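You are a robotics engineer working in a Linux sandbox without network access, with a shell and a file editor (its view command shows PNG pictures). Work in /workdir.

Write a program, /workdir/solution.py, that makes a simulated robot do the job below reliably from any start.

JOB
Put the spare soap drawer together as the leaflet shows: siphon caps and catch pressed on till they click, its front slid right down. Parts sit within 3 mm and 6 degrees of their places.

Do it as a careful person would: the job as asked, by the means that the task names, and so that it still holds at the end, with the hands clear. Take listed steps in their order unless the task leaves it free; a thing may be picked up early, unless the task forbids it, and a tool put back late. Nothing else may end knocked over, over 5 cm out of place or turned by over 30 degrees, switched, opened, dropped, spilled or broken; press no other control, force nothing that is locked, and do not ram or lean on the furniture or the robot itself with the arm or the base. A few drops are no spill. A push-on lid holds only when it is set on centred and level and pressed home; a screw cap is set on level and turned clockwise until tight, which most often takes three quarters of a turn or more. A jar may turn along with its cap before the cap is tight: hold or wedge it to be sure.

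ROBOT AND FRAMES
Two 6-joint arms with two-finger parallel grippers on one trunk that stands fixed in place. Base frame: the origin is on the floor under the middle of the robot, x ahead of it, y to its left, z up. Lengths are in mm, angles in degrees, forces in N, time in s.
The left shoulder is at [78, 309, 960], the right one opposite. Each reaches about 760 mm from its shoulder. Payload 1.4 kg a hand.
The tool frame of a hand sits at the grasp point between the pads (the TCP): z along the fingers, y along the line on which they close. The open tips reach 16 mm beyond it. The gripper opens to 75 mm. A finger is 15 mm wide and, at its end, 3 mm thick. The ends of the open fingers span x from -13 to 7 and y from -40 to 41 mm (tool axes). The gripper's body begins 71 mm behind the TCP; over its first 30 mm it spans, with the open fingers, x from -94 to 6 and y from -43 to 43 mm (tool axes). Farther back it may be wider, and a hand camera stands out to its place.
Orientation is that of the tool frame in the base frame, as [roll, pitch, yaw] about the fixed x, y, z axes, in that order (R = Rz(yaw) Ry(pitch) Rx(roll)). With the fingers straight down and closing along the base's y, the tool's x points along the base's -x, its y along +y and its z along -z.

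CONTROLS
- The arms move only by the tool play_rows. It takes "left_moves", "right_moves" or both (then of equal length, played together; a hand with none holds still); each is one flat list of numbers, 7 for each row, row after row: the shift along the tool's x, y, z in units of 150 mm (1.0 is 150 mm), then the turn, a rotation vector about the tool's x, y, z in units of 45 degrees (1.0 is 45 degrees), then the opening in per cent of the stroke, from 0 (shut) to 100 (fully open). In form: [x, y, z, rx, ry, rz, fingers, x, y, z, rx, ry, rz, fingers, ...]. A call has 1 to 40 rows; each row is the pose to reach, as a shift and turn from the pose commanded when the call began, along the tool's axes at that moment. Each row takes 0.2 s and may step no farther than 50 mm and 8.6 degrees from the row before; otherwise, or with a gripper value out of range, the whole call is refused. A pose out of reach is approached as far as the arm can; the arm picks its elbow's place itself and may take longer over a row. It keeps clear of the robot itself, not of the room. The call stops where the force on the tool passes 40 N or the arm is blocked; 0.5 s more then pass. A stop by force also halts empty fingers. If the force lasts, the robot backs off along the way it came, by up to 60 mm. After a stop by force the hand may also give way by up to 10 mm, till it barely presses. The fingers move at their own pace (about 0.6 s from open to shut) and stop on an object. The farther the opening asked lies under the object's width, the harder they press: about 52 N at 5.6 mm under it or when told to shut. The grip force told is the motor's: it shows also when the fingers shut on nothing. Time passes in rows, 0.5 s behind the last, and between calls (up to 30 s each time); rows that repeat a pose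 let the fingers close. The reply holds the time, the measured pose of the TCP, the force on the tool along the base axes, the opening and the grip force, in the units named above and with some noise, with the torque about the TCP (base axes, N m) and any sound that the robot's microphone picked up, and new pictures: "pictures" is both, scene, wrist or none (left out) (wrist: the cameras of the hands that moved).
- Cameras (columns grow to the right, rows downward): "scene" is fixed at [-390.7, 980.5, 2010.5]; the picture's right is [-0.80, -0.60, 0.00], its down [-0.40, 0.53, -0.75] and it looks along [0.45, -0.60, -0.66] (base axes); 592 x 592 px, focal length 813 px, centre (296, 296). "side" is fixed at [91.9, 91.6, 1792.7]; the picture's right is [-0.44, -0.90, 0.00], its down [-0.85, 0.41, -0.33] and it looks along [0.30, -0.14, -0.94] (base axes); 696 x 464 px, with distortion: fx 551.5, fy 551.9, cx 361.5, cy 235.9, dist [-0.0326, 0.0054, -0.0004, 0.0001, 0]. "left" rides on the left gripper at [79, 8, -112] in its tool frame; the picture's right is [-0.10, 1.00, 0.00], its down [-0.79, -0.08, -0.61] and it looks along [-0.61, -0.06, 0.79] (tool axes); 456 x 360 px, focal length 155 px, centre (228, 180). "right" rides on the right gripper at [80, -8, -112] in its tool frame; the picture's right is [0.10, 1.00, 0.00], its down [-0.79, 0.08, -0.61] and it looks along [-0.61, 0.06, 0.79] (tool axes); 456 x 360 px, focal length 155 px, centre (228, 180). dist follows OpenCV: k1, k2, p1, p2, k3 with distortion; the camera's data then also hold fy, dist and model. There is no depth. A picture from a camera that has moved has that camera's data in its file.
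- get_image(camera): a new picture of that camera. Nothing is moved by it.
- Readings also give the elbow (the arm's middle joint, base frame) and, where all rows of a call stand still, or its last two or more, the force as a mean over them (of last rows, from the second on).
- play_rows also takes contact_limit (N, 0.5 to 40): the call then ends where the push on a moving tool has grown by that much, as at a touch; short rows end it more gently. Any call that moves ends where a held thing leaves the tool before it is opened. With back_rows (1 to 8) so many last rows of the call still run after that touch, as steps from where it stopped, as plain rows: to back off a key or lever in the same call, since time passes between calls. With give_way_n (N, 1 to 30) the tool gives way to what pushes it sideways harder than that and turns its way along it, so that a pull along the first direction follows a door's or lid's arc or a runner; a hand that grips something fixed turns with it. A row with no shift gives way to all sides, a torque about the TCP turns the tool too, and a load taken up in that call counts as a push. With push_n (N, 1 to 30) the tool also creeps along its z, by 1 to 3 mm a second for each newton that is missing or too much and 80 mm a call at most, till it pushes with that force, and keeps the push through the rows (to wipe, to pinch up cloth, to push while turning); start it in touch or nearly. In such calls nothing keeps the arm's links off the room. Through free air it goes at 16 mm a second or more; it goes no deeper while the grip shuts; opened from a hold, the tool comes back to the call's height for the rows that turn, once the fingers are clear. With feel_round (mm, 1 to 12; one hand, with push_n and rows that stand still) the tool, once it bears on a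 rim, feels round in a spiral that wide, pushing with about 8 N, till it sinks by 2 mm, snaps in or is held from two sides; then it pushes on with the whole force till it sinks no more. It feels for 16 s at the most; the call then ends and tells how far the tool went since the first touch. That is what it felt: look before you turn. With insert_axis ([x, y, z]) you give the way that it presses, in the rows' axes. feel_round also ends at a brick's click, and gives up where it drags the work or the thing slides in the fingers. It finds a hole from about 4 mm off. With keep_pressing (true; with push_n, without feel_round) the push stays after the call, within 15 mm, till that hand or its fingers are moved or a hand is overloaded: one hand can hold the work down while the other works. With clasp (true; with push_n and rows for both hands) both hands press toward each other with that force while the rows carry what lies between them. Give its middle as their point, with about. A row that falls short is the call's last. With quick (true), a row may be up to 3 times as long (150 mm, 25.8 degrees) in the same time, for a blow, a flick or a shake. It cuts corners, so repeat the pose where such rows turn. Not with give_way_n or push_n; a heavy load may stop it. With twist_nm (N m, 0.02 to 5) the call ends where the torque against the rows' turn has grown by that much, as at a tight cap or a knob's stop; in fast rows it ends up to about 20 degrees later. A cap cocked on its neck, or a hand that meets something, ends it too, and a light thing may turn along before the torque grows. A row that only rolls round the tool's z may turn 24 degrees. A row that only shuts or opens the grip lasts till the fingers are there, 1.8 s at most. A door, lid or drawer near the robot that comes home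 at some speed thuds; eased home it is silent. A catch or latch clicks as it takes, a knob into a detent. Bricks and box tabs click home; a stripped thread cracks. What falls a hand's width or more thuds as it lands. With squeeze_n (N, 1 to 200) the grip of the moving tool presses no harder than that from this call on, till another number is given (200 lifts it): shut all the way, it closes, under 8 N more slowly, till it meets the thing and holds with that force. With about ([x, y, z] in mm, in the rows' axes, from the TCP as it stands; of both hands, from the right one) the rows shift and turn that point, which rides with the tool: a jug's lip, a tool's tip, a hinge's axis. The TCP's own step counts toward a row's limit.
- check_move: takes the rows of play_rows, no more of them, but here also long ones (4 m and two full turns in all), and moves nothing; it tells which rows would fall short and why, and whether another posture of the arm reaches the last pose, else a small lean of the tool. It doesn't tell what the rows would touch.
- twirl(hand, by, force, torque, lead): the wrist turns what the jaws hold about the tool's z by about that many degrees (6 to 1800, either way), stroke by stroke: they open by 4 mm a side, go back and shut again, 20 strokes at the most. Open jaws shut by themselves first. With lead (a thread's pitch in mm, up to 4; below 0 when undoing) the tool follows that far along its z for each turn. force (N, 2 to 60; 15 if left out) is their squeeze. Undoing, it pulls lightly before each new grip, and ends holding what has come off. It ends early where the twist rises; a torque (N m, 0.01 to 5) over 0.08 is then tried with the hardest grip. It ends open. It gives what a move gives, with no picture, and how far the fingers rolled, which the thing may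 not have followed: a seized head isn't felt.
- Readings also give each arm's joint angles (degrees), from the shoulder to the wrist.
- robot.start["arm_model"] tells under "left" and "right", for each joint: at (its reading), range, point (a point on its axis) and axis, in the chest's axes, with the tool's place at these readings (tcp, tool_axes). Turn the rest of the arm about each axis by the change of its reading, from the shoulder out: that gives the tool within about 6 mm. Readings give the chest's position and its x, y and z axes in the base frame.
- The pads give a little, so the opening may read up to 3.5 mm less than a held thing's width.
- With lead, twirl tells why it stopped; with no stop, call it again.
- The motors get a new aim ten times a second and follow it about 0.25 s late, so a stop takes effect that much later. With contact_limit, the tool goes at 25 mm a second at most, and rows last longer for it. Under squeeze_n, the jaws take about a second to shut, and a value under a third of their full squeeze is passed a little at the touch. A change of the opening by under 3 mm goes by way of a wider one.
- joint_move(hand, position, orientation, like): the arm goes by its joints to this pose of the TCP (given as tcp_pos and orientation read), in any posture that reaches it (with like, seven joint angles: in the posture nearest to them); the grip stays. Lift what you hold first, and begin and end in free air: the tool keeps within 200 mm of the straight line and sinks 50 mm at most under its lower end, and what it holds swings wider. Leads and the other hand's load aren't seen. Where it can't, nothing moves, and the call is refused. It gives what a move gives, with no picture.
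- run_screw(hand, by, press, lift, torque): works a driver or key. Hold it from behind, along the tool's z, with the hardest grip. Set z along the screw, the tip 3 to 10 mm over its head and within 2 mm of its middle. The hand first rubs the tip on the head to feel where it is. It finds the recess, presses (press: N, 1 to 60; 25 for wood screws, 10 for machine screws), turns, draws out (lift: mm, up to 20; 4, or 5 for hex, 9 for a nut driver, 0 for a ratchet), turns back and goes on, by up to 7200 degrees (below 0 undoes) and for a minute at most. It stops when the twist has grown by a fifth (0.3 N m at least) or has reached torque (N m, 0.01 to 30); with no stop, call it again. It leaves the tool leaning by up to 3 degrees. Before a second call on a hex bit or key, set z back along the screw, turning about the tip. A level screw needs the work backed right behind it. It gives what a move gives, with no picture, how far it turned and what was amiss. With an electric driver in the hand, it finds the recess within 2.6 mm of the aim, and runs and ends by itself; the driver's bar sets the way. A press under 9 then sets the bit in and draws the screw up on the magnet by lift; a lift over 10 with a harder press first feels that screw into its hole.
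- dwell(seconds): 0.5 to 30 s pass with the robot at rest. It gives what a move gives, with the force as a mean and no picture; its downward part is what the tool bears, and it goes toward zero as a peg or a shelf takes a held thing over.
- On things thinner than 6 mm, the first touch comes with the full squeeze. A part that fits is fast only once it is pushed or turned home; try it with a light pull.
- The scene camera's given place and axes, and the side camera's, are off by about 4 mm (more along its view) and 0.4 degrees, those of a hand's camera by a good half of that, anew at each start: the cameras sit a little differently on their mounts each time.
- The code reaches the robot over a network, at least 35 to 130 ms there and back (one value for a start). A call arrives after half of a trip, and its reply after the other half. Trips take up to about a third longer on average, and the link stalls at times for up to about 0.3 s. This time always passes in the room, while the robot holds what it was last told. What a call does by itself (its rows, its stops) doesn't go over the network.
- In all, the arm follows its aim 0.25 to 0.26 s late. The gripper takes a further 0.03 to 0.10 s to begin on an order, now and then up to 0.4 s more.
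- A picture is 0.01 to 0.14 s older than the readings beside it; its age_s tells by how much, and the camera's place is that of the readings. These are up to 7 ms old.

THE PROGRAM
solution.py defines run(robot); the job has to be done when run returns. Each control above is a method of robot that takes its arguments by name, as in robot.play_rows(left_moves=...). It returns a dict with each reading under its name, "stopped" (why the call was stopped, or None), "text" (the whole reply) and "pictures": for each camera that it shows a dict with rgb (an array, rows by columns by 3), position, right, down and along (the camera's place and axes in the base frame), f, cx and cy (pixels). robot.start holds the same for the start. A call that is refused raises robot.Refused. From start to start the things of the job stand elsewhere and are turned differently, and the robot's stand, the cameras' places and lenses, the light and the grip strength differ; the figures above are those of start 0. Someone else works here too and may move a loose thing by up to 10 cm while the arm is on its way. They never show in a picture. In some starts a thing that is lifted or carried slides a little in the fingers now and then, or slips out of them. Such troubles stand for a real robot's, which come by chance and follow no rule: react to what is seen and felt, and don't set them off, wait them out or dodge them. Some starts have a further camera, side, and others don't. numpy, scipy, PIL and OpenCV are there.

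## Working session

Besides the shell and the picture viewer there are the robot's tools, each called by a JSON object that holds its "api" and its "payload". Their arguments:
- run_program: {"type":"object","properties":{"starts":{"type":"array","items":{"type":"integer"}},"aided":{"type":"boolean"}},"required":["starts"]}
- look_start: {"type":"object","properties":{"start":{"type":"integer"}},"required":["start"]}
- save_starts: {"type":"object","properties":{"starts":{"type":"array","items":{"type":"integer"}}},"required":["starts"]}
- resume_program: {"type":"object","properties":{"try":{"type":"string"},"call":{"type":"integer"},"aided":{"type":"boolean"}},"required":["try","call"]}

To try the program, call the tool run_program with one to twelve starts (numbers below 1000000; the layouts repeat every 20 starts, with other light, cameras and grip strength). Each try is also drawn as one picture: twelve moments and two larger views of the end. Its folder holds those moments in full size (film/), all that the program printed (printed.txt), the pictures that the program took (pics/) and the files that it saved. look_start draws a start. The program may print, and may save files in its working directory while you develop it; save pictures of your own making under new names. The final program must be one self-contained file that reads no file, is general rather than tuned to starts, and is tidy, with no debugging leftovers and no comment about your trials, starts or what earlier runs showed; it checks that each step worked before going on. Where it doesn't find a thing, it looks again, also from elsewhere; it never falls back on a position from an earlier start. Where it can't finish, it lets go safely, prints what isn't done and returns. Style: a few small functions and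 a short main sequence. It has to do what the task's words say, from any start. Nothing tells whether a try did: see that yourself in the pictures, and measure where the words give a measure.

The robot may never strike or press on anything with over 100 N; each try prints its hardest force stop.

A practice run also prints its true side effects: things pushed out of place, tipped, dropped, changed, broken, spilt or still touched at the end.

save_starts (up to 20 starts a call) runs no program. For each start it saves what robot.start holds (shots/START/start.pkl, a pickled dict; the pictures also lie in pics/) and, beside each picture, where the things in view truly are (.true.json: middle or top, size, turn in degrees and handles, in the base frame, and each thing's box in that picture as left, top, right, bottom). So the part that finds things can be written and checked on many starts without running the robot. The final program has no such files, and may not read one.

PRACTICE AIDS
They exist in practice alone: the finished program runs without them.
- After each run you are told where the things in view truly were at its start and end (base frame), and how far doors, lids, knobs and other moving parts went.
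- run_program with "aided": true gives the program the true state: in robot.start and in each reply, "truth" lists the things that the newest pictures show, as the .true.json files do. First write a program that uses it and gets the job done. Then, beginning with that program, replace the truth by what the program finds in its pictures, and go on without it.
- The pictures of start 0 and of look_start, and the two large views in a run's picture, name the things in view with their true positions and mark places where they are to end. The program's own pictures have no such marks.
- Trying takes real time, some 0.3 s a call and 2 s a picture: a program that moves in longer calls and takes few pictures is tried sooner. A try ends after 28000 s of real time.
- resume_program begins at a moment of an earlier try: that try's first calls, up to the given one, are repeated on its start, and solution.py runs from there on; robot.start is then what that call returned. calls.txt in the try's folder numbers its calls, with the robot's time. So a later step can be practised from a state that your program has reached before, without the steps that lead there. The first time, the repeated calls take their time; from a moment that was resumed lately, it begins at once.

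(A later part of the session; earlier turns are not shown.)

```bash
cd /workdir; ls; ls dev src; wc -l src/*.py; cat dev/mk.sh; cat src/a_geometry.py src/b_models.py
```

```text
__pycache__
dev
pics
runs
shots
solution.py
src
src_015
src_old
start0
v
dev:
D.pkl
V10.pkl
ba.py
ba1.pkl
base0.py
base1.py
common.py
e1.py
e2.py
e3.py
e4.py
e5.py
e6.py
e7.py
ed.py
h.py
kin.py
lg.py
lock9.pkl
m1.py
mk.sh
model.py
pl.py
pre.py
seq.pkl
sf.py
t1.py
t10.py
t11.py
t12.py
t13.py
t14.py
t15.py
t16.py
t17.py
t18.py
t19.py
t2.py
t20.py
t21.py
t22.py
t23.py
t24.py
t25.py
t26.py
t27.py
t3.py
t30.py
t31.py
t32.py
t33.py
t34.py
t35.py
t36.py
t37.py
t38.py
t39.py
t4.py
t40.py
t41.py
t42.py
t43.py
t44.py
t45.py
t46.py
t47.py
t48.py
t49.py
t5.py
t50.py
t51.py
t52.py
t53.py
t54.py
t55.py
t56.py
t57.py
t58.py
t59.py
t6.py
t60.py
t61.py
t7.py
t8.py
t9.py
vis.py
vw.py

src:
a_geometry.py
b_models.py
c_vision.py
c_zfind.py
d_chain.py
e_arm.py
f_plan.py
g_steps.py
  128 src/a_geometry.py
  133 src/b_models.py
  174 src/c_vision.py
  176 src/c_zfind.py
   35 src/d_chain.py
  189 src/e_arm.py
  109 src/f_plan.py
  263 src/g_steps.py
 1207 total
#!/bin/bash
# development build; with "final" the tidy one
cd /workdir
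if [ "$1" = final ]; then cat src/[a-g]_*.py | grep -v '#DEV' > solution.py
else cat src/[a-g]_*.py dev/pre.py "$@" > solution.py; fi
python -m py_compile solution.py
"""Puts the spare soap drawer together.

The hand cameras match solid models of the work to their pictures. That tells where the parts are,
how a part sits in the fingers, and how far each arm truly is from where its motors read it.
Lengths are in mm, angles in degrees, poses are 4 x 4 matrices in the base frame.
"""
import functools
import itertools
from collections import namedtuple
from contextlib import suppress

import cv2
import numpy as np
from scipy.linalg import block_diag
from scipy.ndimage import gaussian_filter1d
from scipy.spatial import ConvexHull
from scipy.spatial.distance import cdist
from scipy.spatial.transform import Rotation

inv, norm = np.linalg.inv, np.linalg.norm
rng = np.random.default_rng(0)


# ---------------------------------------------------------------- geometry

def pose(position=(0, 0, 0), turn=(0, 0, 0)):
    """Pose from a position and a rotation vector, or a stack of poses from stacks of them."""
    position, turn = np.broadcast_arrays(position, turn)
    T = np.zeros(turn.shape[:-1] + (4, 4))
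    T[..., :3, :3] = Rotation.from_rotvec(np.array(turn, float), degrees=True).as_matrix()
    T[..., :3, 3], T[..., 3, 3] = position, 1
    return T


def turn_of(T):
    return Rotation.from_matrix(T[..., :3, :3]).as_rotvec(degrees=True)


def apply(T, points):
    return np.asarray(points, float) @ T[:3, :3].T + T[:3, 3]


def raised(T, height):
    return pose((0, 0, height)) @ T


def upright(T):
    """T with z straight up and its y still pointing the same way on the level."""
    return pose(T[:3, 3], (0, 0, np.degrees(np.arctan2(-T[0, 1], T[1, 1]))))


def nudged(T, step):
    """T shifted by step[:3] and turned about its own origin by step[3:], in outer axes."""
    return pose(T[:3, 3] + step[:3], step[3:]) @ pose(-T[:3, 3]) @ T


def change(T0, T1):
    """The step that nudges T0 into T1."""
    return np.concatenate([(T1 - T0)[..., :3, 3], turn_of(T1 @ inv(T0))], -1)


def nudge_of(T, point):
    """Matrix that turns a small move of T in its own axes into a nudge of a point that rides with it."""
    M = block_diag(T[:3, :3], T[:3, :3])
    M[:3, 3:] = np.radians(np.cross(T[:3, :3].T, point - T[:3, 3]).T)
    return M


def doubt(*spreads):
    """Covariance from standard deviations."""
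    return np.diag(np.square(spreads, dtype=float))


class Solid:
    """Convex piece of a model. The sides of a rounded one count as one face."""

    def __init__(self, corners, colour, rounded=False, lit=0):
        self.corners = np.array(corners, float)
        hull = ConvexHull(self.corners)
        self.planes, face = np.unique(hull.equations.round(4) + 0.0, axis=0, return_inverse=True)
        self.faces = np.array([hash((rounded and abs(p[2]) < 0.9) or tuple(p)) ^ hash(colour) for p in self.planes])
        self.faces[rounded & (abs(self.planes[:, 2]) < 0.9)] ^= hash(tuple(self.corners.flat))
        self.colours = np.array(colour) + lit * (self.planes[:, 2:3] > 0.3)
        self.edges = np.array([[*np.delete(hull.simplices[i], k), face[i], face[j]]
                               for i, others in enumerate(hull.neighbors)
                               for k, j in enumerate(others) if face[i] < face[j]])


def box(xs, ys, zs, colour, lit=0):
    return Solid(list(itertools.product(xs, ys, zs)), colour, lit=lit)


def rod(x, y, radius, zs, colour, bevel=0):
    rings = (radius, zs[0]), (radius, zs[1] - bevel), (radius - bevel, zs[1])
    return Solid([(x + r * np.cos(a), y + r * np.sin(a), z) for a in np.arange(16) * np.pi / 8 for r, z in rings],
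                 colour, True)


def slab(half_x, half_y, radius, zs, colour):
    """Flat piece with round corners."""
    return Solid([(i * (half_x - radius * (1 - np.cos(a))), j * (half_y - radius * (1 - np.sin(a))), z)
                  for i in (-1, 1) for j in (-1, 1) for a in np.linspace(0, np.pi / 2, 5) for z in zs], colour, True)


class Body:
    """Solids that move as one, with their pose T (None while it is unknown)."""

    def __init__(self, solids, T=None):
        self.solids, self.T = solids, T
        self.corners = np.concatenate([solid.corners for solid in solids])
        self.planes = np.concatenate([solid.planes for solid in solids])
        self.first_planes = np.cumsum([0] + [len(solid.planes) for solid in solids[:-1]])

    def clearance(self, points):
        """How far each point is from the body at least; below 0 inside."""
        planes = self.planes @ inv(self.T)
        return np.maximum.reduceat(planes[:, :3] @ points.T + planes[:, 3:], self.first_planes).min(0)

    def apart(self, T0, T1):
        """How far two poses of the body differ at its worst corner. A turn that looks the same counts as none."""
        return cdist(apply(T0, self.corners), apply(T1, self.corners)).min(0).max()


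def wire(solids, spacing):
    """Points along the edges of solids."""
    ends = np.concatenate([solid.corners[solid.edges[:, :2]] for solid in solids])
    points = np.concatenate([np.linspace(a, b, int(norm(b - a) / spacing) + 2) for a, b in ends])
    return np.unique(points.round(1), axis=0)

# ---------------------------------------------------------------- models

WOOD, WHITE, SLATE, BLACK = (180, 160, 126), (165, 165, 157), (85, 90, 92), (40, 40, 40)
GREEN, BLUE, ORANGE, SILVER = (60, 115, 73), (52, 95, 138), (220, 150, 104), (135, 143, 147)
GREYS = [SLATE, SILVER, BLACK]
PALETTE = [WOOD, GREEN, BLUE, ORANGE] + GREYS


def board_solids():
    """The work board with its holders. Its origin is the middle of its top."""
    holders = [box((20.4, 79.6), (y + s * 1.85, y + s * 10), (-1, 18), SLATE) for y in (200, 275) for s in (-1, 1)]
    return [slab(110, 320, 15, (-7.4, 0), SLATE)] + holders


def level_at(x, y):
    """The height of the board or the bench at a place, all in the board's frame."""
    return np.where((abs(x) < 110) & (abs(y) < 320), 0, -10)


def drawer_solids():
    """The bare drawer, its front toward -y."""
    wide, long, high = (-64.7, 64.7), (-120, 139.7), (2.7, 55.9)
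    walls = [((-64.7, -62.25), long), ((62.25, 64.7), long), ((8.7, 11.35), long), (wide, (-120, -117.5)),
             (wide, (137.2, 139.7)), ((10, 64.7), (8.6, 11.25)), ((-74, 74), (-123.1, -120.3))]
    solids = [box(xs, ys, high, WHITE, 30) for xs, ys in walls] + [box(wide, long, (2.7, 5.3), WHITE)]
    solids += [rod(36.8, 123.9, 9.15, (4, 55.6), WHITE), rod(36.8, 123.9, 3.55, (55, 64.5), WHITE)]
    for y, colour in ((60, GREEN), (-25, BLUE)):
        solids += [rod(36.7, y, 5, (4, 41.2), WHITE), rod(36.7, y, 2.45, (40, 41.25), BLACK),
                   rod(36.7, y, 11.1, (4, 7.9), colour)]
    for y, s, xs in itertools.product((-20, 100), (-1, 1), ((-63, -57), (3.5, 10))):
        funnel = [(x, y + s * a, z) for x in xs for a, z in ((2.25, 47.6), (5.5, 47.6), (3.9, 54.4), (5.2, 54.4))]
        solids += [box(xs, (y + s * 2.25, y + s * 5.5), (4, 47.6), WHITE), Solid(funnel, WHITE, lit=30)]
    return solids + [box((-38, -15), (y - 2.4, y + 2.4), (4, 5.4), SLATE) for y in (-74.8, -65.2)]


def finger_solids(width, mirror):
    """The fingers at an opening, in the tool frame."""
    solids = []
    for s in (-1, 1):
        knee_back, base_back = (11.05, 22) if s == mirror else (9.95, 22.4)
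        tip = [(-5.4, 0.16, 16), (5.7, 0.16, 16), (5.7, 2.7, 16), (-5.4, 2.7, 16)]
        knee = [(-21.2, 0.1, -3.3), (0.55, 0.1, -3.3), (0.55, knee_back, -3.3), (-21.2, 2.1, -3.3)]
        base = [(-70, 5.1, -52), (8, 2.75, -52), (8, base_back, -52), (-70, 7.1, -52)]
        solids += [Solid([(x, s * (width / 2 + y), z) for x, y, z in end + knee], BLACK) for end in (tip, base)]
    for solid in solids:
        solid.faces[:] = 1
    return solids


def palm_solids(width):
    """The gripper's body and the fingers' carriages, generously."""
    carriages = [box((-94, 10), (s * (width / 2 + 2), s * 72), (-71, -48), BLACK) for s in (-1, 1)]
    return [box((-94, 10), (-72, 72), (-200, -66), BLACK)] + carriages


PLINTH = [box((-200, 166), (-433, 433), (805, 866), BLACK)]   # the robot's own, in the base frame


@functools.cache
def hand_points(width):
    """Points on the hand and its camera in the tool frame, and the room that each one needs."""
    fingers = wire(finger_solids(width, 1), 4)
    camera = Solid([(x, y, z) for x, z in ((8, -115), (8, -150), (76, -143), (110, -117), (96, -99)) for y in (-26, 26)], BLACK)
    body = wire([box((-94, 8), (-50, 50), (-180, -71), BLACK), camera,
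                 box((-75, 8), (-width / 2 - 23, width / 2 + 23), (-71, -52), BLACK)], 10)
    points = np.r_[fingers, body]
    return points, np.interp(-points[:, 2], (-16, 60), (1.8, 6))


def cap_solids(colour):
    return [rod(0, 0, 9.65, (0.5, 37), colour), rod(0, 0, 7.9, (36, 37.05), BLACK), rod(0, 0, 5.9, (36, 69.2), colour, 2)]


def catch_solids():
    return [rod(0, 0, 9.15, (0, 18), ORANGE, 0.9), box((0, 31.5), (-7.9, 7.9), (13.3, 16.7), ORANGE)]


def plate_solids(colour):
    return [box((-34.4, 34.4), (-1.5, 1.5), (0, 53.7), colour), box((-15.9, 15.9), (-1.5, 1.5), (50, 74.3), colour)]


def cover_solids():
    holes = [rod(x, y, 6.7, (4, 4.85), SLATE) for x, y in ((-29.3, 0), (46, 12), (46, -12))]
    return [box((-61.8, 61.8), (-24.55, 24.55), (3, 4.8), BLUE), box((-7.2, 25.4), (-2.45, 2.45), (4, 28), BLUE)] + holes


def front_solids():
    panel = Solid([(x, y, z) for a, b in ((0, 3), (0.9, 0.9), (3, 0)) for x in (a - 3.7, 12 - a)
                   for y in (a - 81.4, 81.4 - a) for z in (b, 78.8 - b)], SLATE, lit=75)
    panel.faces[:] = abs(panel.planes[:, 1]) > 0.9
    panel.faces += 7
    rails = [box((-11.4, -3), (s * 67.8, s * 80.6), (0, 60.4), SLATE) for s in (-1, 1)]
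    return [panel, *rails, box((-11.4, -3), (-80.6, 80.6), (55.6, 60.4), SLATE),
            box((10, 12.05), (-45, 45), (15.5, 36.9), SLATE)]


Grasp = namedtuple("Grasp", "T width cost")
LOOSE, STANDING, FIXED = doubt(4, 4, 3, 3, 3, 3), doubt(3, 3, 0.3, 0.3, 0.3, 4), doubt(1, 0.3, 0.3, 0.3, 0.3, 0.3)


class Part(Body):
    """A loose part, its origin in the middle of its foot.

    seat: its place in the drawer's frame; stroke: from how far above that it slides in;
    grips: (point, direction in which the fingers close, width); twins: in how many turns it looks the same;
    push: the force that sends it home; holder: its slot in the board's frame."""

    def __init__(self, name, solids, colour, seat, stroke, grips, twins=1, push=10, clicks=False, holder=None):
        super().__init__(solids)
        self.name, self.colour, self.seat, self.stroke = name, colour, seat, stroke
        self.push, self.clicks, self.holder = push, clicks, holder
        self.doubt, self.seated, self.failed = FIXED, False, []
        self.twins = pose(turn=np.outer(np.arange(twins) * 360 / twins, (0, 0, 1)))
        self.grasps = [Grasp(pose(point, (0, 0, yaw - 90 + flip)) @ pose(turn=(0, pitch, 0)) @ pose((4.2 - 0.3 * z, 0, -z)),
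                             width, rank + z / 5)
                       for rank, (point, yaw, width) in enumerate(grips) for flip in (0, 180)[:1 + (twins % 2)]
                       for pitch in range(0, 360, 8) for z in (4, 8, 12)]


def make_parts():
    """The parts in the order of the leaflet."""
    stem, tab, forward = [((0, 0, 58), 90, 11.5)], [((0, 0, 67), 90, 3)], (0, 0, -90)
    return [
        Part("green cap", cap_solids(GREEN), GREEN, pose((36.7, 60, 7)), 35, stem, 24, push=22, clicks=True),
        Part("blue cap", cap_solids(BLUE), BLUE, pose((36.7, -25, 7)), 35, stem, 24, push=22, clicks=True),
        Part("cover", cover_solids(), BLUE, pose((36.75, -54.35, 46), forward), 30,
             [((9, 0, 20), 90, 4.9), ((9.1, 0, 20), 0, 32.6)]),
        Part("comb", plate_solids(BLACK), BLACK, pose((-26.8, 100, 4.2)), 51, tab, 2, holder=pose((50, 275, 0))),
        Part("flap", plate_solids(SLATE), SLATE, pose((-26.8, -20, 4.2)), 51, tab, 2, holder=pose((50, 200, 0))),
        Part("catch", catch_solids(), ORANGE, pose((36.8, 123.9, 55.6), forward), 9,
             [((0, 0, 14.5), 90, 18.2), ((11.2, 0, 14.5), 0, 40.6)], push=15, clicks=True),
        Part("front", front_solids(), SILVER, pose((0, -128.3, 0.9), forward), 55.5, [((4.15, 0, 73), 0, 15.8)])]
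```

```bash
cd /workdir; cat src/d_chain.py src/e_arm.py
```

```text
# ---------------------------------------------------------------- arms

class Chain:
    """The kinematics of one arm. It takes single postures and poses as well as stacks of them."""

    def __init__(self, model, chest):
        turning = np.any(model["axis"], axis=1)
        self.at, self.range, self.axes = (np.array(model[key])[turning] for key in ("at", "range", "axis"))
        self.points = np.array(model["point"])[turning] + chest
        self.tool = pose(np.add(model["tcp"], chest), turn_of(np.transpose(model["tool_axes"])))

    def forward(self, joints, point=(0, 0, 0)):
        """The tool's pose, and the nudge that a degree of each joint gives to a point of the tool."""
        T, axes, pivots = np.eye(4), [], []
        for angle, pivot, axis in zip((joints - self.at).T, self.points, self.axes):
            T = T @ pose(pivot, np.multiply.outer(angle, axis)) @ pose(-pivot)
            axes.append(T[..., :3, :3] @ axis)
            pivots.append(T[..., :3, :] @ [*pivot, 1])
        T = T @ self.tool
        shifts = np.radians(np.cross(axes, T[..., :3, :] @ [*point, 1] - pivots))
        return T, np.moveaxis(np.concatenate([shifts, axes], -1), 0, -1)

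    def inverse(self, goal):
        """Joint angles that give the tool this pose; nan where there are none."""
        joints = np.tile([0, 30, 100, 40, 90, 0.0], goal.shape[:-2] + (1,))
        for _ in range(14):
            T, J = self.forward(joints)
            step = np.linalg.solve(J + 1e-9 * np.eye(6), change(T, goal)[..., None])[..., 0]
            size = abs(step[..., :5]).max(-1, keepdims=True)
            joints = (joints + step / np.maximum(1, size / 30) + 180) % 360 - 180
            if size.max() < 0.01:
                break
        return np.where(size < 0.1, joints, np.nan)


class Trouble(Exception):
    """A step did not work out."""


def camera_pose(picture):
    return pose(picture["position"], turn_of(np.transpose([picture[k] for k in ("right", "down", "along")])))


class Arm:
    """One arm with its camera.

    A Kalman filter learns from each picture how the arm differs from its readings: error holds
    six joint offsets, a shift of the shoulder and a nudge of the tool in its own axes."""

    def __init__(self, robot, side, scene):
        self.robot, self.side, self.sign, self.scene = robot, side, 1 if side == "left" else -1, scene
        self.chain = Chain(robot.start["arm_model"][side], robot.start["chest position"])
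        self.error, self.covariance = np.zeros(15), doubt(*np.repeat([2, 2, 8, 1, 0.3], 3))
        self.joints, self.opening, self.held, self.grip, self.gripped = None, 75, None, None, None
        self.note(robot.start)
        self.aim = self.joints
        self.mount = self.find_mount(robot.start["pictures"][side])

    def find_mount(self, picture):
        """The camera's pose in the tool frame, from where it shows the fingers."""
        hand, spread = self.hand(np.eye(4)), doubt(2, 2, 2, 0.25, 0.25, 0.25)
        view = View(picture, inv(self.chain.forward(self.joints)[0]) @ camera_pose(picture), hand)
        best_fit([view], hand[0], pose(rng.normal(0, 3, (12, 3))), spread, 3)
        best_fit([view], hand[0], [pose(hand[0].T[:3, 3])], spread, 3)
        return inv(hand[0].T) @ view.T

    def hand(self, T):
        return [Body(finger_solids(self.width, -self.sign), T), Body(palm_solids(self.width), T)]

    def note(self, reply):
        """Takes in the readings of a reply."""
        turn = Rotation.from_euler("xyz", reply[f"{self.side}_orientation"], degrees=True).as_rotvec(degrees=True)
        joints = self.chain.inverse(pose(reply[f"{self.side}_tcp_pos"], turn))
        if self.joints is not None:
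            self.covariance[:6, :6] += np.diag(abs(joints - self.joints) * [1, 1, 1, 1, 9, 1] * 0.04 ** 2)
        self.joints, self.width = joints, reply[f"{self.side}_gripper_width"]
        self.force = np.array(reply[f"{self.side}_contact_force"])
        self.listen(reply)
        self.update()

    def listen(self, reply):
        """A part that clicks is home once it has been heard to."""
        if self.held and self.held.clicks and ("snap" in reply["text"] or "click" in reply["text"]):
            self.held.seated = True

    def update(self):
        """Works out the tool's true pose T, and moves along what it holds."""
        error = self.error
        self.T = pose(error[6:9]) @ self.chain.forward(self.joints + error[:6])[0] @ pose(error[9:12], error[12:])
        if self.held:
            self.held.T = self.T @ self.grip

    def solve(self, goal):
        """The joint readings at which the tool is truly at goal."""
        error = self.error
        return self.chain.inverse(pose(-error[6:9]) @ goal @ inv(pose(error[9:12], error[12:]))) - error[:6]

    def view(self):
        """Takes a picture."""
        reply, hand = self.robot.get_image(camera=self.side), self.hand(self.T)
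        self.listen(reply)
        return View(reply["pictures"][self.side], self.T @ self.mount, self.scene.bodies + hand,
                    hand + [self.held] * bool(self.held))

    def look(self):
        """Takes a picture and finds from the board and the drawer where it was taken from."""
        scene, view = self.scene, self.view()
        expected = view.T
        self.covariance[9:, 9:] += doubt(0.4, 0.4, 0.4, 0.1, 0.1, 0.1)
        J = self.chain.forward(self.joints + self.error[:6], self.mount[:3, 3])[1]
        H = np.c_[J, np.eye(6, 3), nudge_of(self.T, expected[:3, 3])]
        spread = H @ self.covariance @ H.T
        tries = [(10, expected, scene.drawer.T, None)]
        for slack in (1, 2, 4, 2, 4, 8):
            _, view.T, scene.drawer.T, _ = max(tries, key=lambda result: result[0])
            doubts = {view: spread + doubt(2, 2, 2, 0.7, 0.7, 0.7) * slack ** 2,
                      scene.drawer: doubt(*np.array([1, 1, 0, 0, 0, 0.3]) * slack * scene.jostled + 0.01)}
            shares, merits, left = fit([view], [scene.board, scene.drawer], doubts, 4)
            tries.append((merits.sum(), view.T, scene.drawer.T, left))
            if merits.min() > -2 and shares.max() > 0.65:
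                break
        _, view.T, scene.drawer.T, left = max(tries, key=lambda result: result[0])
        if left is not None:
            gain = self.covariance @ H.T @ inv(spread + 3 * left[:6, :6])
            self.error += gain @ change(expected, view.T)
            self.covariance -= gain @ H @ self.covariance
        debug("look", self, view, shares=shares, miss=change(expected, view.T), slack=len(tries) - 1, expected=expected, spread=spread, merits=[t[0] for t in tries])  #DEV
        scene.follow_drawer()
        self.update()
        view.riders, view.doubt = view.riders[:2], H @ self.covariance @ H.T
        view.T = self.T @ self.mount
        return view

    def rows(self, path):
        """The rows that take the aim along a path of joint readings."""
        steps = inv(self.chain.forward(self.aim)[0]) @ self.chain.forward(np.array(path))[0]
        rows = np.c_[steps[:, :3, 3] / 150, turn_of(steps) / 45, np.full(len(steps), self.opening / 0.75)]
        return {f"{self.side}_moves": rows.ravel().tolist()}

    @functools.cache
    def reaches(self, *tool):
        """Asks the robot whether the arm can come down to a tool pose, given flat, without meeting its body."""
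        above, there = self.solve(pose([(0, 0, 120), (-8, 0, -4)]) @ np.reshape(tool, (4, 4)))
        path = [*np.linspace(self.aim, above, 5)[1:], there]
        return np.isfinite(path).all() and "short" not in self.robot.check_move(**self.rows(path))["text"]

    def play(self, path):
        try:
            reply = self.robot.play_rows(**self.rows(path))
        except self.robot.Refused as refusal:
            raise Trouble(f"a move was refused ({refusal})") from refusal
        self.note(reply)
        mishap = reply["stopped"] or "out of reach" * ("out of reach" in reply["text"])
        leash = 1.8 + 0.4 * norm(self.force)   # more lag than that means that the robot has cut the rows short
        self.aim = self.joints + np.clip(path[-1] - self.joints, -leash, leash) * (not mishap)
        debug("play", self, reply=reply)  #DEV
        if mishap:
            raise Trouble(mishap)

    def sweep(self, joints, pace=25):
        """Moves the aim evenly to these joint readings, by about pace mm a row."""
        ends = self.chain.forward(np.linspace(self.aim, joints, 9))[0]
        steps = change(ends[:-1], ends[1:])
        count = int(8 * max(norm(steps[:, :3], axis=1).max() / pace, norm(steps[:, 3:], axis=1).max() / 7.5)) + 2
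        path = np.linspace(self.aim, joints, count + 1)[1:]
        for chunk in np.array_split(path, 1 + count // 22):
            self.play(chunk)

    def reach(self, goal):
        joints = self.solve(goal)
        if np.isnan(joints).any():
            raise Trouble("out of reach")
        return joints

    def go(self, goal, pace=25):
        self.sweep(self.reach(goal), pace)

    def steer(self, goal, rise=None):
        """Closes most of the gap to goal; with rise, the aim goes up by that much whatever the gap in height.

        In free air the aim skips the play that friction gives the shoulder when it reverses."""
        step = np.clip(0.7 * change(self.T, goal), -8, 8)
        step[2] = step[2] if rise is None else rise
        turns = self.reach(nudged(self.T, step)) - self.joints
        lag = (self.aim - self.joints)[1]
        if abs(turns[1]) > 0.08 and -0.7 < lag < 1 and self.force[2] < 3:
            turns[1] += max(0.35 - lag, 0) if turns[1] > 0 else -0.7 - lag
        self.play(np.linspace(self.aim, self.aim + turns, 5)[1:])

    def settle(self, goal, within=0.4):
        """Brings the tool to goal through free air, more exactly sideways than in height."""
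        for _ in range(7):
            gap = change(self.T, goal)
            there = norm(gap[:2]) < within and abs(gap[2]) < 1 + within and norm(gap[3:]) < 1.5 * within
            if there or (self.force[2] > 7 and gap[2] < 0):
                break
            self.steer(goal)
        debug("settle", self, gap=change(self.T, goal), steps=_)  #DEV
        if norm(change(self.T, goal)[:3]) > 3.5:
            raise Trouble("the hand is caught on something")

    def lower(self, path, end, force=4, stride=4):
        """Follows the poses path(height) down to end, till the tool bears with that force, or till a click.

        Gives the height reached."""
        height, stalls = self.T[2, 3] - path(0)[2, 3], 0
        while height > end + 0.7 and stalls < 8 + 2 * min(self.force[2], force) and not (self.held and self.held.seated):
            step, before = np.clip((height - end) / 2, 1.5, stride), height
            self.steer(path(height - step), -step)
            height = self.T[2, 3] - path(0)[2, 3]
            stalls = max(0, stalls + 1 - 3 * (before - height) / step)
            if self.force[2] > force and (before - height < step / 2 or self.force[2] > force + 8):
                break
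        return height

    def ease(self):
        """Takes the pressure off."""
        self.sweep(self.joints, 6)

    def set_opening(self, opening):
        self.opening = opening
        self.play([self.aim] * 5)
```

```bash
cd /workdir; cat src/f_plan.py src/g_steps.py
```

```text
# ---------------------------------------------------------------- planning

GAP = 6          # room between an open finger and the part
HEADROOM = 100   # height over the board at which things are carried
UNEVEN = [box(xs, ys, (-1, 20), SLATE) for xs, ys in (   # where the drawer and the parts' stands take up the board
    ((-80, 110), (-150, 150)), ((-85, 95), (-240, -165)), ((-90, -10), (160, 300)))]


class Scene:
    """What is known of the work. The surroundings are the bench and the room that the leaflet may take."""

    def __init__(self):
        self.board, self.drawer, self.parts = Body(board_solids()), Body(drawer_solids()), make_parts()
        self.surroundings = Body([box((-200, 600), (-520, 520), (-50, -10), WOOD),
                                  box((178, 400), (-300, 300), (-10, 280), WHITE)])
        self.bodies = [self.board, self.drawer, *self.parts, Body(PLINTH, np.eye(4))]
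        self.jostled = 0.5

    def slots(self, part):
        """The poses of a part in its seat and, if it has one, in its holder."""
        return [self.drawer.T @ part.seat] + ([] if part.holder is None else [self.board.T @ part.holder])

    def follow_drawer(self):
        """Moves the seated parts along with the drawer."""
        for part in self.parts:
            if part.seated:
                part.T = self.drawer.T @ part.seat

    def obstacles(self, part):
        return [body for body in [self.surroundings] + self.bodies if body.T is not None and body is not part]


def aloft(scene, tool, points):
    """The tool's pose raised or lowered till the lowest of these points of it is at carrying height."""
    return raised(tool, scene.board.T[2, 3] + HEADROOM - apply(tool, points)[:, 2].min())


def strain(arm, tools):
    """How near the arm comes to its joints' limits at each tool pose; inf where it can't get there."""
    joints = arm.solve(tools)
    margin = np.nan_to_num(np.minimum(joints - arm.chain.range[:, 0], arm.chain.range[:, 1] - joints))
    margin[:, 2] -= 20   # near full stretch the elbow's last degrees give no reach
    return np.where(margin.min(1) > 4, (5 / np.maximum(margin, 1)).sum(1), np.inf)


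def holds(arm, part, T, among=None):
    """The ways for an arm to hold a part that stands at T: cost and tool pose by the number of the grasp."""
    among = range(len(part.grasps)) if among is None else among
    ways = [(k, T @ twin @ part.grasps[k].T) for k in among for twin in part.twins]
    ways = [(k, tool) for k, tool in ways if tool[2, 2] < -0.6]
    if not ways:
        return {}
    tools, best = np.array([tool for _, tool in ways]), {}
    obstacles = [Body(part.solids, T)] + arm.scene.obstacles(part)
    lifted = raised(tools, arm.scene.board.T[2, 3] + HEADROOM - apply(T, part.corners)[:, 2].min())
    costs = strain(arm, tools) + strain(arm, lifted) + 15 * (tools[:, 2, 0] + 0.1) ** 2
    for failed in part.failed:
        costs += 3 * np.exp(-(norm(change(failed, tools), axis=1) / 20) ** 2)
    for i in np.argsort(costs)[:np.isfinite(costs).sum()]:
        k, tool = ways[i]
        points, room = hand_points(part.grasps[k].width + 2 * GAP)
        if k not in best and all((body.clearance(apply(tool, points)) > room).all() for body in obstacles):
            best[k] = costs[i] + part.grasps[k].cost, tool
    return best


Move = namedtuple("Move", "cost arm grasp start end")


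def best_move(arms, part, starts, ends, limit=np.inf):
    """The cheapest way to carry a part between two places, given each arm's holds at both; or None."""
    moves = [Move(start[k][0] + end[k][0], arm, part.grasps[k], start[k][1], end[k][1])
             for arm, start, end in zip(arms, starts, ends) for k in start if k in end]
    for move in sorted(moves, key=lambda move: move.cost):
        if move.cost < limit and all(tool[0, 3] > 340 or move.arm.reaches(*tool.flat) for tool in move[3:]):
            return move


def resting_places(scene, part):
    """Poses on the board or the bench where the part can stand clear of everything."""
    edges = np.concatenate([apply(body.T, wire(body.solids, 8)) for body in scene.obstacles(part)])
    body, outline, uneven = Body(part.solids), wire(part.solids, 20), Body(UNEVEN, scene.board.T)
    for x, y, yaw in rng.uniform((-150, -440, 0), (120, 440, 360), (9000, 3)):
        body.T = scene.board.T @ pose((x, y, level_at(x, y)), (0, 0, yaw))
        near = edges[norm(edges - body.T[:3, 3], axis=1) < 130]
        if body.T[0, 3] > 280 and uneven.clearance(apply(body.T, outline)).min() > 0 and (body.clearance(near) > 9).all():
            yield body.T


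def plan(arms, part):
    """The next move for a part, and whether it ends in the seat or else on the board, for a new grasp."""
    scene = arms[0].scene
    starts, ends = ([holds(arm, part, T) for arm in arms] for T in (part.T, scene.drawer.T @ part.seat))
    direct = best_move(arms, part, starts, ends)
    cost, best = (direct.cost, (direct, True)) if direct else (np.inf, None)
    useful = sorted(set().union(*starts, *ends))
    for count, T in enumerate(resting_places(scene, part) if cost > 14 else ()):
        stops = [holds(arm, part, T, useful) for arm in arms]
        first = best_move(arms, part, starts, stops, cost - 4)
        second = first and best_move(arms, part, stops, ends, cost - 4 - first.cost)
        if second:
            cost, best = first.cost + second.cost + 4, (first, False)
        if count > (40 if best else 150):
            break
    if not best:
        raise Trouble("no grasp brings it to its place")
    return best


# ---------------------------------------------------------------- steps

STATIONS = [((10, 210, 15, 10), (-30, 260, 0, -8), (0, 310, -35, 10)),
            ((30, 90, -25, 10), (-30, 60, -10, -8), (-50, 190, 10, 10)),
            ((30, 300, 30, 10), (-30, 370, 10, -8), (20, 400, -20, 10))]
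OFFSETS = [(0, 0), (0, 0), (1.4, 0), (-1.4, 0), (0, 1.4), (0, -1.4), (2.8, 0), (-2.8, 0)]   # along the view, across it


def watching(x, y, z, yaw, tilt=10):
    """A tool pose with the fingers down, tilted a little ahead, and the camera looking that way."""
    return pose((x, y, z), (0, 0, yaw)) @ pose(turn=(0, 180 - tilt, 0))


def travel(arm, tool):
    """Goes over a tool pose at carrying height, unless the arm is over it already."""
    points = hand_points(75)[0]
    if arm.held:
        points = np.r_[points, apply(arm.grip, arm.held.corners)]
    if norm(np.delete(change(arm.T, tool), 2)) > 12:
        up, over = (aloft(arm.scene, T, points) for T in (arm.T, tool))
        if up[2, 3] > arm.T[2, 3] + 10:
            arm.go(up, 15)
        arm.go(raised(over, max(0, tool[2, 3] - over[2, 3])))


def park(arm):
    goal = watching(260, 430 * arm.sign, 960, 25 * arm.sign)
    if norm(change(arm.T, goal)[:3]) > 60:
        with suppress(Trouble):
            if arm.T[2, 3] < 900:
                travel(arm, goal)
        arm.go(goal, 35)


def find_board(arm):
    """Finds the board with the drawer on it. It lies level and square before the robot."""
    scene, whole = arm.scene, Body(board_solids() + drawer_solids())
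    places = np.array(list(itertools.product(np.linspace(330, 490, 4), np.linspace(-130, 70, 5), [730])))
    for x, y, yaw in ((350, -120, 10), (320, -30, 15), (340, -220, 20), (360, -70, -10)):
        arm.go(watching(x, y, 930, yaw))
        view = arm.view()
        view.scene = view.scene + [whole]
        lever = nudge_of(pose(view.T[:3, 3]), places.mean(0))
        share = best_fit([view], whole, pose(rng.normal(places, (10, 10, 0))), lever @ doubt(22, 22, 8, 3, 3, 3) @ lever.T, 4)
        debug("note", arm, what=f"board {share:.2f}")  #DEV
        if share > 0.62:
            scene.board.T = scene.drawer.T = scene.surroundings.T = pose(arm.T[:3, 3] - (inv(whole.T) @ arm.T)[:3, 3])
            for part in scene.parts:
                part.T = None if part.holder is None else scene.board.T @ part.holder
            return arm.look()
    raise Trouble("the work board was not found")


def survey(arms, parts):
    """Looks for those of the parts whose place is unknown, from ever new sides."""
    for stations, arm in itertools.product(STATIONS, arms):
        missing, board, views = [part for part in parts if part.T is None], arm.scene.board.T, []
        if not missing:
            return
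        arm.opening = 75
        for x, y, yaw, tilt in stations:
            arm.go(board @ watching(x, y * arm.sign, 165, yaw * arm.sign, tilt))
            views.append(arm.look())
            views[-1].scene = views[-1].scene + [arm.scene.surroundings]
        for part in missing:
            find(views, part, arm.scene, bool(part.failed) or stations is not STATIONS[0])
        park(arm)


def confirm(arm, part):
    """Looks whether the part still is where it was."""
    view, before = arm.look(), part.T
    lever = nudge_of(pose(view.T[:3, 3]), before[:3, 3])
    spread = part.doubt + lever @ view.doubt @ lever.T
    share = best_fit([view], part, [before], spread)
    if share < 0.6 and part.doubt is not FIXED:
        share = best_fit([view], part, [part.T, before, before], spread + LOOSE)
    debug("refit", None, view, part=part, shares=[share])  #DEV
    if share < (0.3 if part.doubt is FIXED else 0.42) or norm(change(before, part.T)[:3]) > 15:
        raise Trouble("it is not where it was")


def sharpen(arm, part):
    """Improves the part's pose from close by, if enough of it can be seen."""
    view, before = arm.view(), part.T
    share = best_fit([view], part, [before], part.doubt / 9 + doubt(0.8, 0.8, 0.8, 0.2, 0.2, 0.2), 1)
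    debug("look", arm, view, shares=[1, 1], miss=np.zeros(6), slack=0)  #DEV
    debug("refit", None, view, part=part, shares=[share], moved=change(before, part.T))  #DEV
    if share < 0.55:
        part.T = before


def check_grip(arm):
    """Looks how the held part sits in the fingers: much as it was gripped, or else slid down and turned."""
    view, part, results = arm.look(), arm.held, []
    for slide, spreads, handicap in ((0, (2, 0.5, 0.7, 0.3, 0.5, 0.3), 0), (6, (1.2, 0.5, 1.5, 0.5, 6, 0.5), 0.1)):
        part.T = start = raised(arm.T @ arm.gripped, -slide)
        lever = nudge_of(upright(arm.T), start[:3, 3])
        spread = lever @ doubt(*spreads) @ lever.T + doubt(0, 0, 0, 0, 0, 4 * part.clicks)   # round parts can spin
        share = fit([view], [part], {part: spread}, 1).shares[0]
        step = change(start, part.T)
        results.append((share - handicap - 0.01 * step @ inv(spread) @ step, inv(arm.T) @ part.T))
        shares = [share] if not slide else shares + [share]  #DEV
    arm.grip = max(results, key=lambda result: result[0])[1]
    debug("grip", arm, slip=change(arm.gripped, arm.grip), wide=change(arm.gripped, results[1][1]), shares=shares, slid=arm.grip is results[1][1])  #DEV
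    if arm.grip is results[1][1]:
        arm.gripped = arm.grip
    arm.update()
    debug("refit", None, view, part=part, shares=[shares[arm.grip is results[1][1]]])  #DEV


def pick(part, move):
    """Comes down on the part in the plane of the fingers, grips it and lifts it."""
    arm, tool = move.arm, inv(part.T) @ move.start
    up = (0, 0, 1) - move.start[2, 1] * move.start[:3, 1]
    clear = apply(part.T, part.corners)[:, 2].max() + 20 - move.start[2, 3]

    def path(height):
        return pose(up * height / up[2]) @ part.T @ tool

    arm.opening = min(75, move.grasp.width + 2 * GAP)
    travel(arm, move.start)
    arm.go(path(clear + 20))
    confirm(arm, part)
    arm.go(path(clear + 2), 6)
    arm.settle(path(clear + 2), 1.2)
    if arm.lower(path, 5, stride=6) > 8:
        raise Trouble("a finger came down on something")
    sharpen(arm, part)
    arm.settle(path(4), 1)
    arm.lower(path, 0)
    arm.settle(path(0))
    off = change(np.eye(4), inv(path(0)) @ arm.T) * [1, 0, 1, 0, 1, 0]
    arm.set_opening(0)
    debug("shut", arm, off=off)  #DEV
    if not max(move.grasp.width - 4.5, 1.2) < arm.width < move.grasp.width + 1:
        raise Trouble("the fingers missed it")
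    arm.held = part
    arm.grip = arm.gripped = inv(move.grasp.T @ pose(off[:3], off[3:]))
    arm.go(raised(arm.T, 30), 5)


def release(arm):
    arm.held = None
    arm.set_opening(arm.opening or min(75, arm.width + 1 + 2 * GAP))
    arm.go(raised(arm.T, 45), 6)


def set_down(arm, place):
    """Puts the held part down in that pose."""
    def path(height):
        return raised(place @ inv(arm.grip), height)

    travel(arm, path(0))
    arm.go(path(30), 15)
    check_grip(arm)
    arm.lower(path, -4, 3)
    arm.ease()
    part = arm.held
    release(arm)
    part.T = place


def insert(arm, seat):
    """Slides the held part down into its seat. Where it catches on the way, it is tried a little aside."""
    part, scene = arm.held, arm.scene
    place, aside = inv(scene.drawer.T) @ seat, (0, 0)

    def path(height):
        tool = scene.drawer.T @ place @ inv(arm.grip)
        return pose(upright(tool)[:3, :3] @ (*aside, height)) @ tool

    travel(arm, path(0))
    arm.go(path(part.stroke + 28), 15)
    check_grip(arm)
    arm.lower(path, part.stroke + 5)
    for aside in OFFSETS:
        arm.settle(path(part.stroke + 5), 0.8)
        check_grip(arm)
        arm.settle(path(part.stroke + 4), 0.3)
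        scene.jostled = 1.5
        if arm.lower(path, -6, 5, 3) < part.stroke / 3 + 2:
            arm.lower(path, -10, part.push, 3)
        arm.ease()
        height = arm.T[2, 3] - path(0)[2, 3]
        debug("stop", arm, left=height, gap=change(path(0), arm.T), click=part.seated)  #DEV
        if part.seated if part.clicks else height < 3.3:
            return release(arm)
        arm.go(raised(arm.T, max(5, part.stroke + 8 - height)), 3)
    raise Trouble("it does not go in")


def check_seat(arm, part):
    """Looks whether the part has stayed in its seat."""
    view, scene = arm.look(), arm.scene
    share = best_fit([view], part, [scene.drawer.T @ part.seat], doubt(1, 1, 1, 1, 1, 1))
    debug("refit", None, view, part=part, shares=[share])  #DEV
    debug("seated", arm, off=change(scene.drawer.T @ part.seat, part.T))  #DEV
    part.seated, scene.jostled = part.seated or share > 0.45, 0.5
    if not part.seated:
        raise Trouble("it is not seen in its place")


def recover(arm, origin):
    """Frees the hand after a mishap. A loose part that it still holds goes back to where it came from."""
    with suppress(Trouble):
        arm.ease()
        if arm.held and arm.width > 1 and not arm.held.seated:
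            return set_down(arm, origin)
    with suppress(Trouble):
        release(arm)


def assemble(arms, part):
    """Brings one part into its seat, by way of a stop where it needs a new grasp."""
    for _ in range(9):
        arms[0].scene.follow_drawer()
        for arm in arms:
            park(arm)
        survey(arms, [part])
        if part.seated:
            return
        if part.T is None:
            raise Trouble(f"the {part.name} was not found")
        move, last = plan(arms, part)
        debug("plan", move.arm, name=part.name, last=last, cost=move.cost)  #DEV
        origin, end = part.T, move.end @ inv(move.grasp.T)
        try:
            pick(part, move)
            if last:
                insert(move.arm, end)
                check_seat(move.arm, part)
            else:
                set_down(move.arm, end)
                part.doubt = STANDING
        except Trouble as trouble:
            debug("trouble", move.arm, why=str(trouble))  #DEV
            recover(move.arm, origin)
            part.failed.append(move.start)
            part.T = None
            arms = sorted(arms, key=lambda arm: arm is not move.arm)
    raise Trouble(f"the {part.name} would not go into its place")


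def run(robot):
    robot = Spy(robot)  #DEV
    scene = Scene()
    arms = [Arm(robot, side, scene) for side in ("right", "left")]
    try:
        park(arms[1])
        find_board(arms[0])
        survey(arms, scene.parts)
        for part in scene.parts:
            assemble(arms, part)
    except Trouble as trouble:
        print(f"Stopped: {trouble}. Not fitted:", ", ".join(part.name for part in scene.parts if not part.seated))
    except Exception: print(traceback.format_exc())  #DEV
    finally: dump()  #DEV
    for arm in arms:
        with suppress(Trouble):
            park(arm)
```

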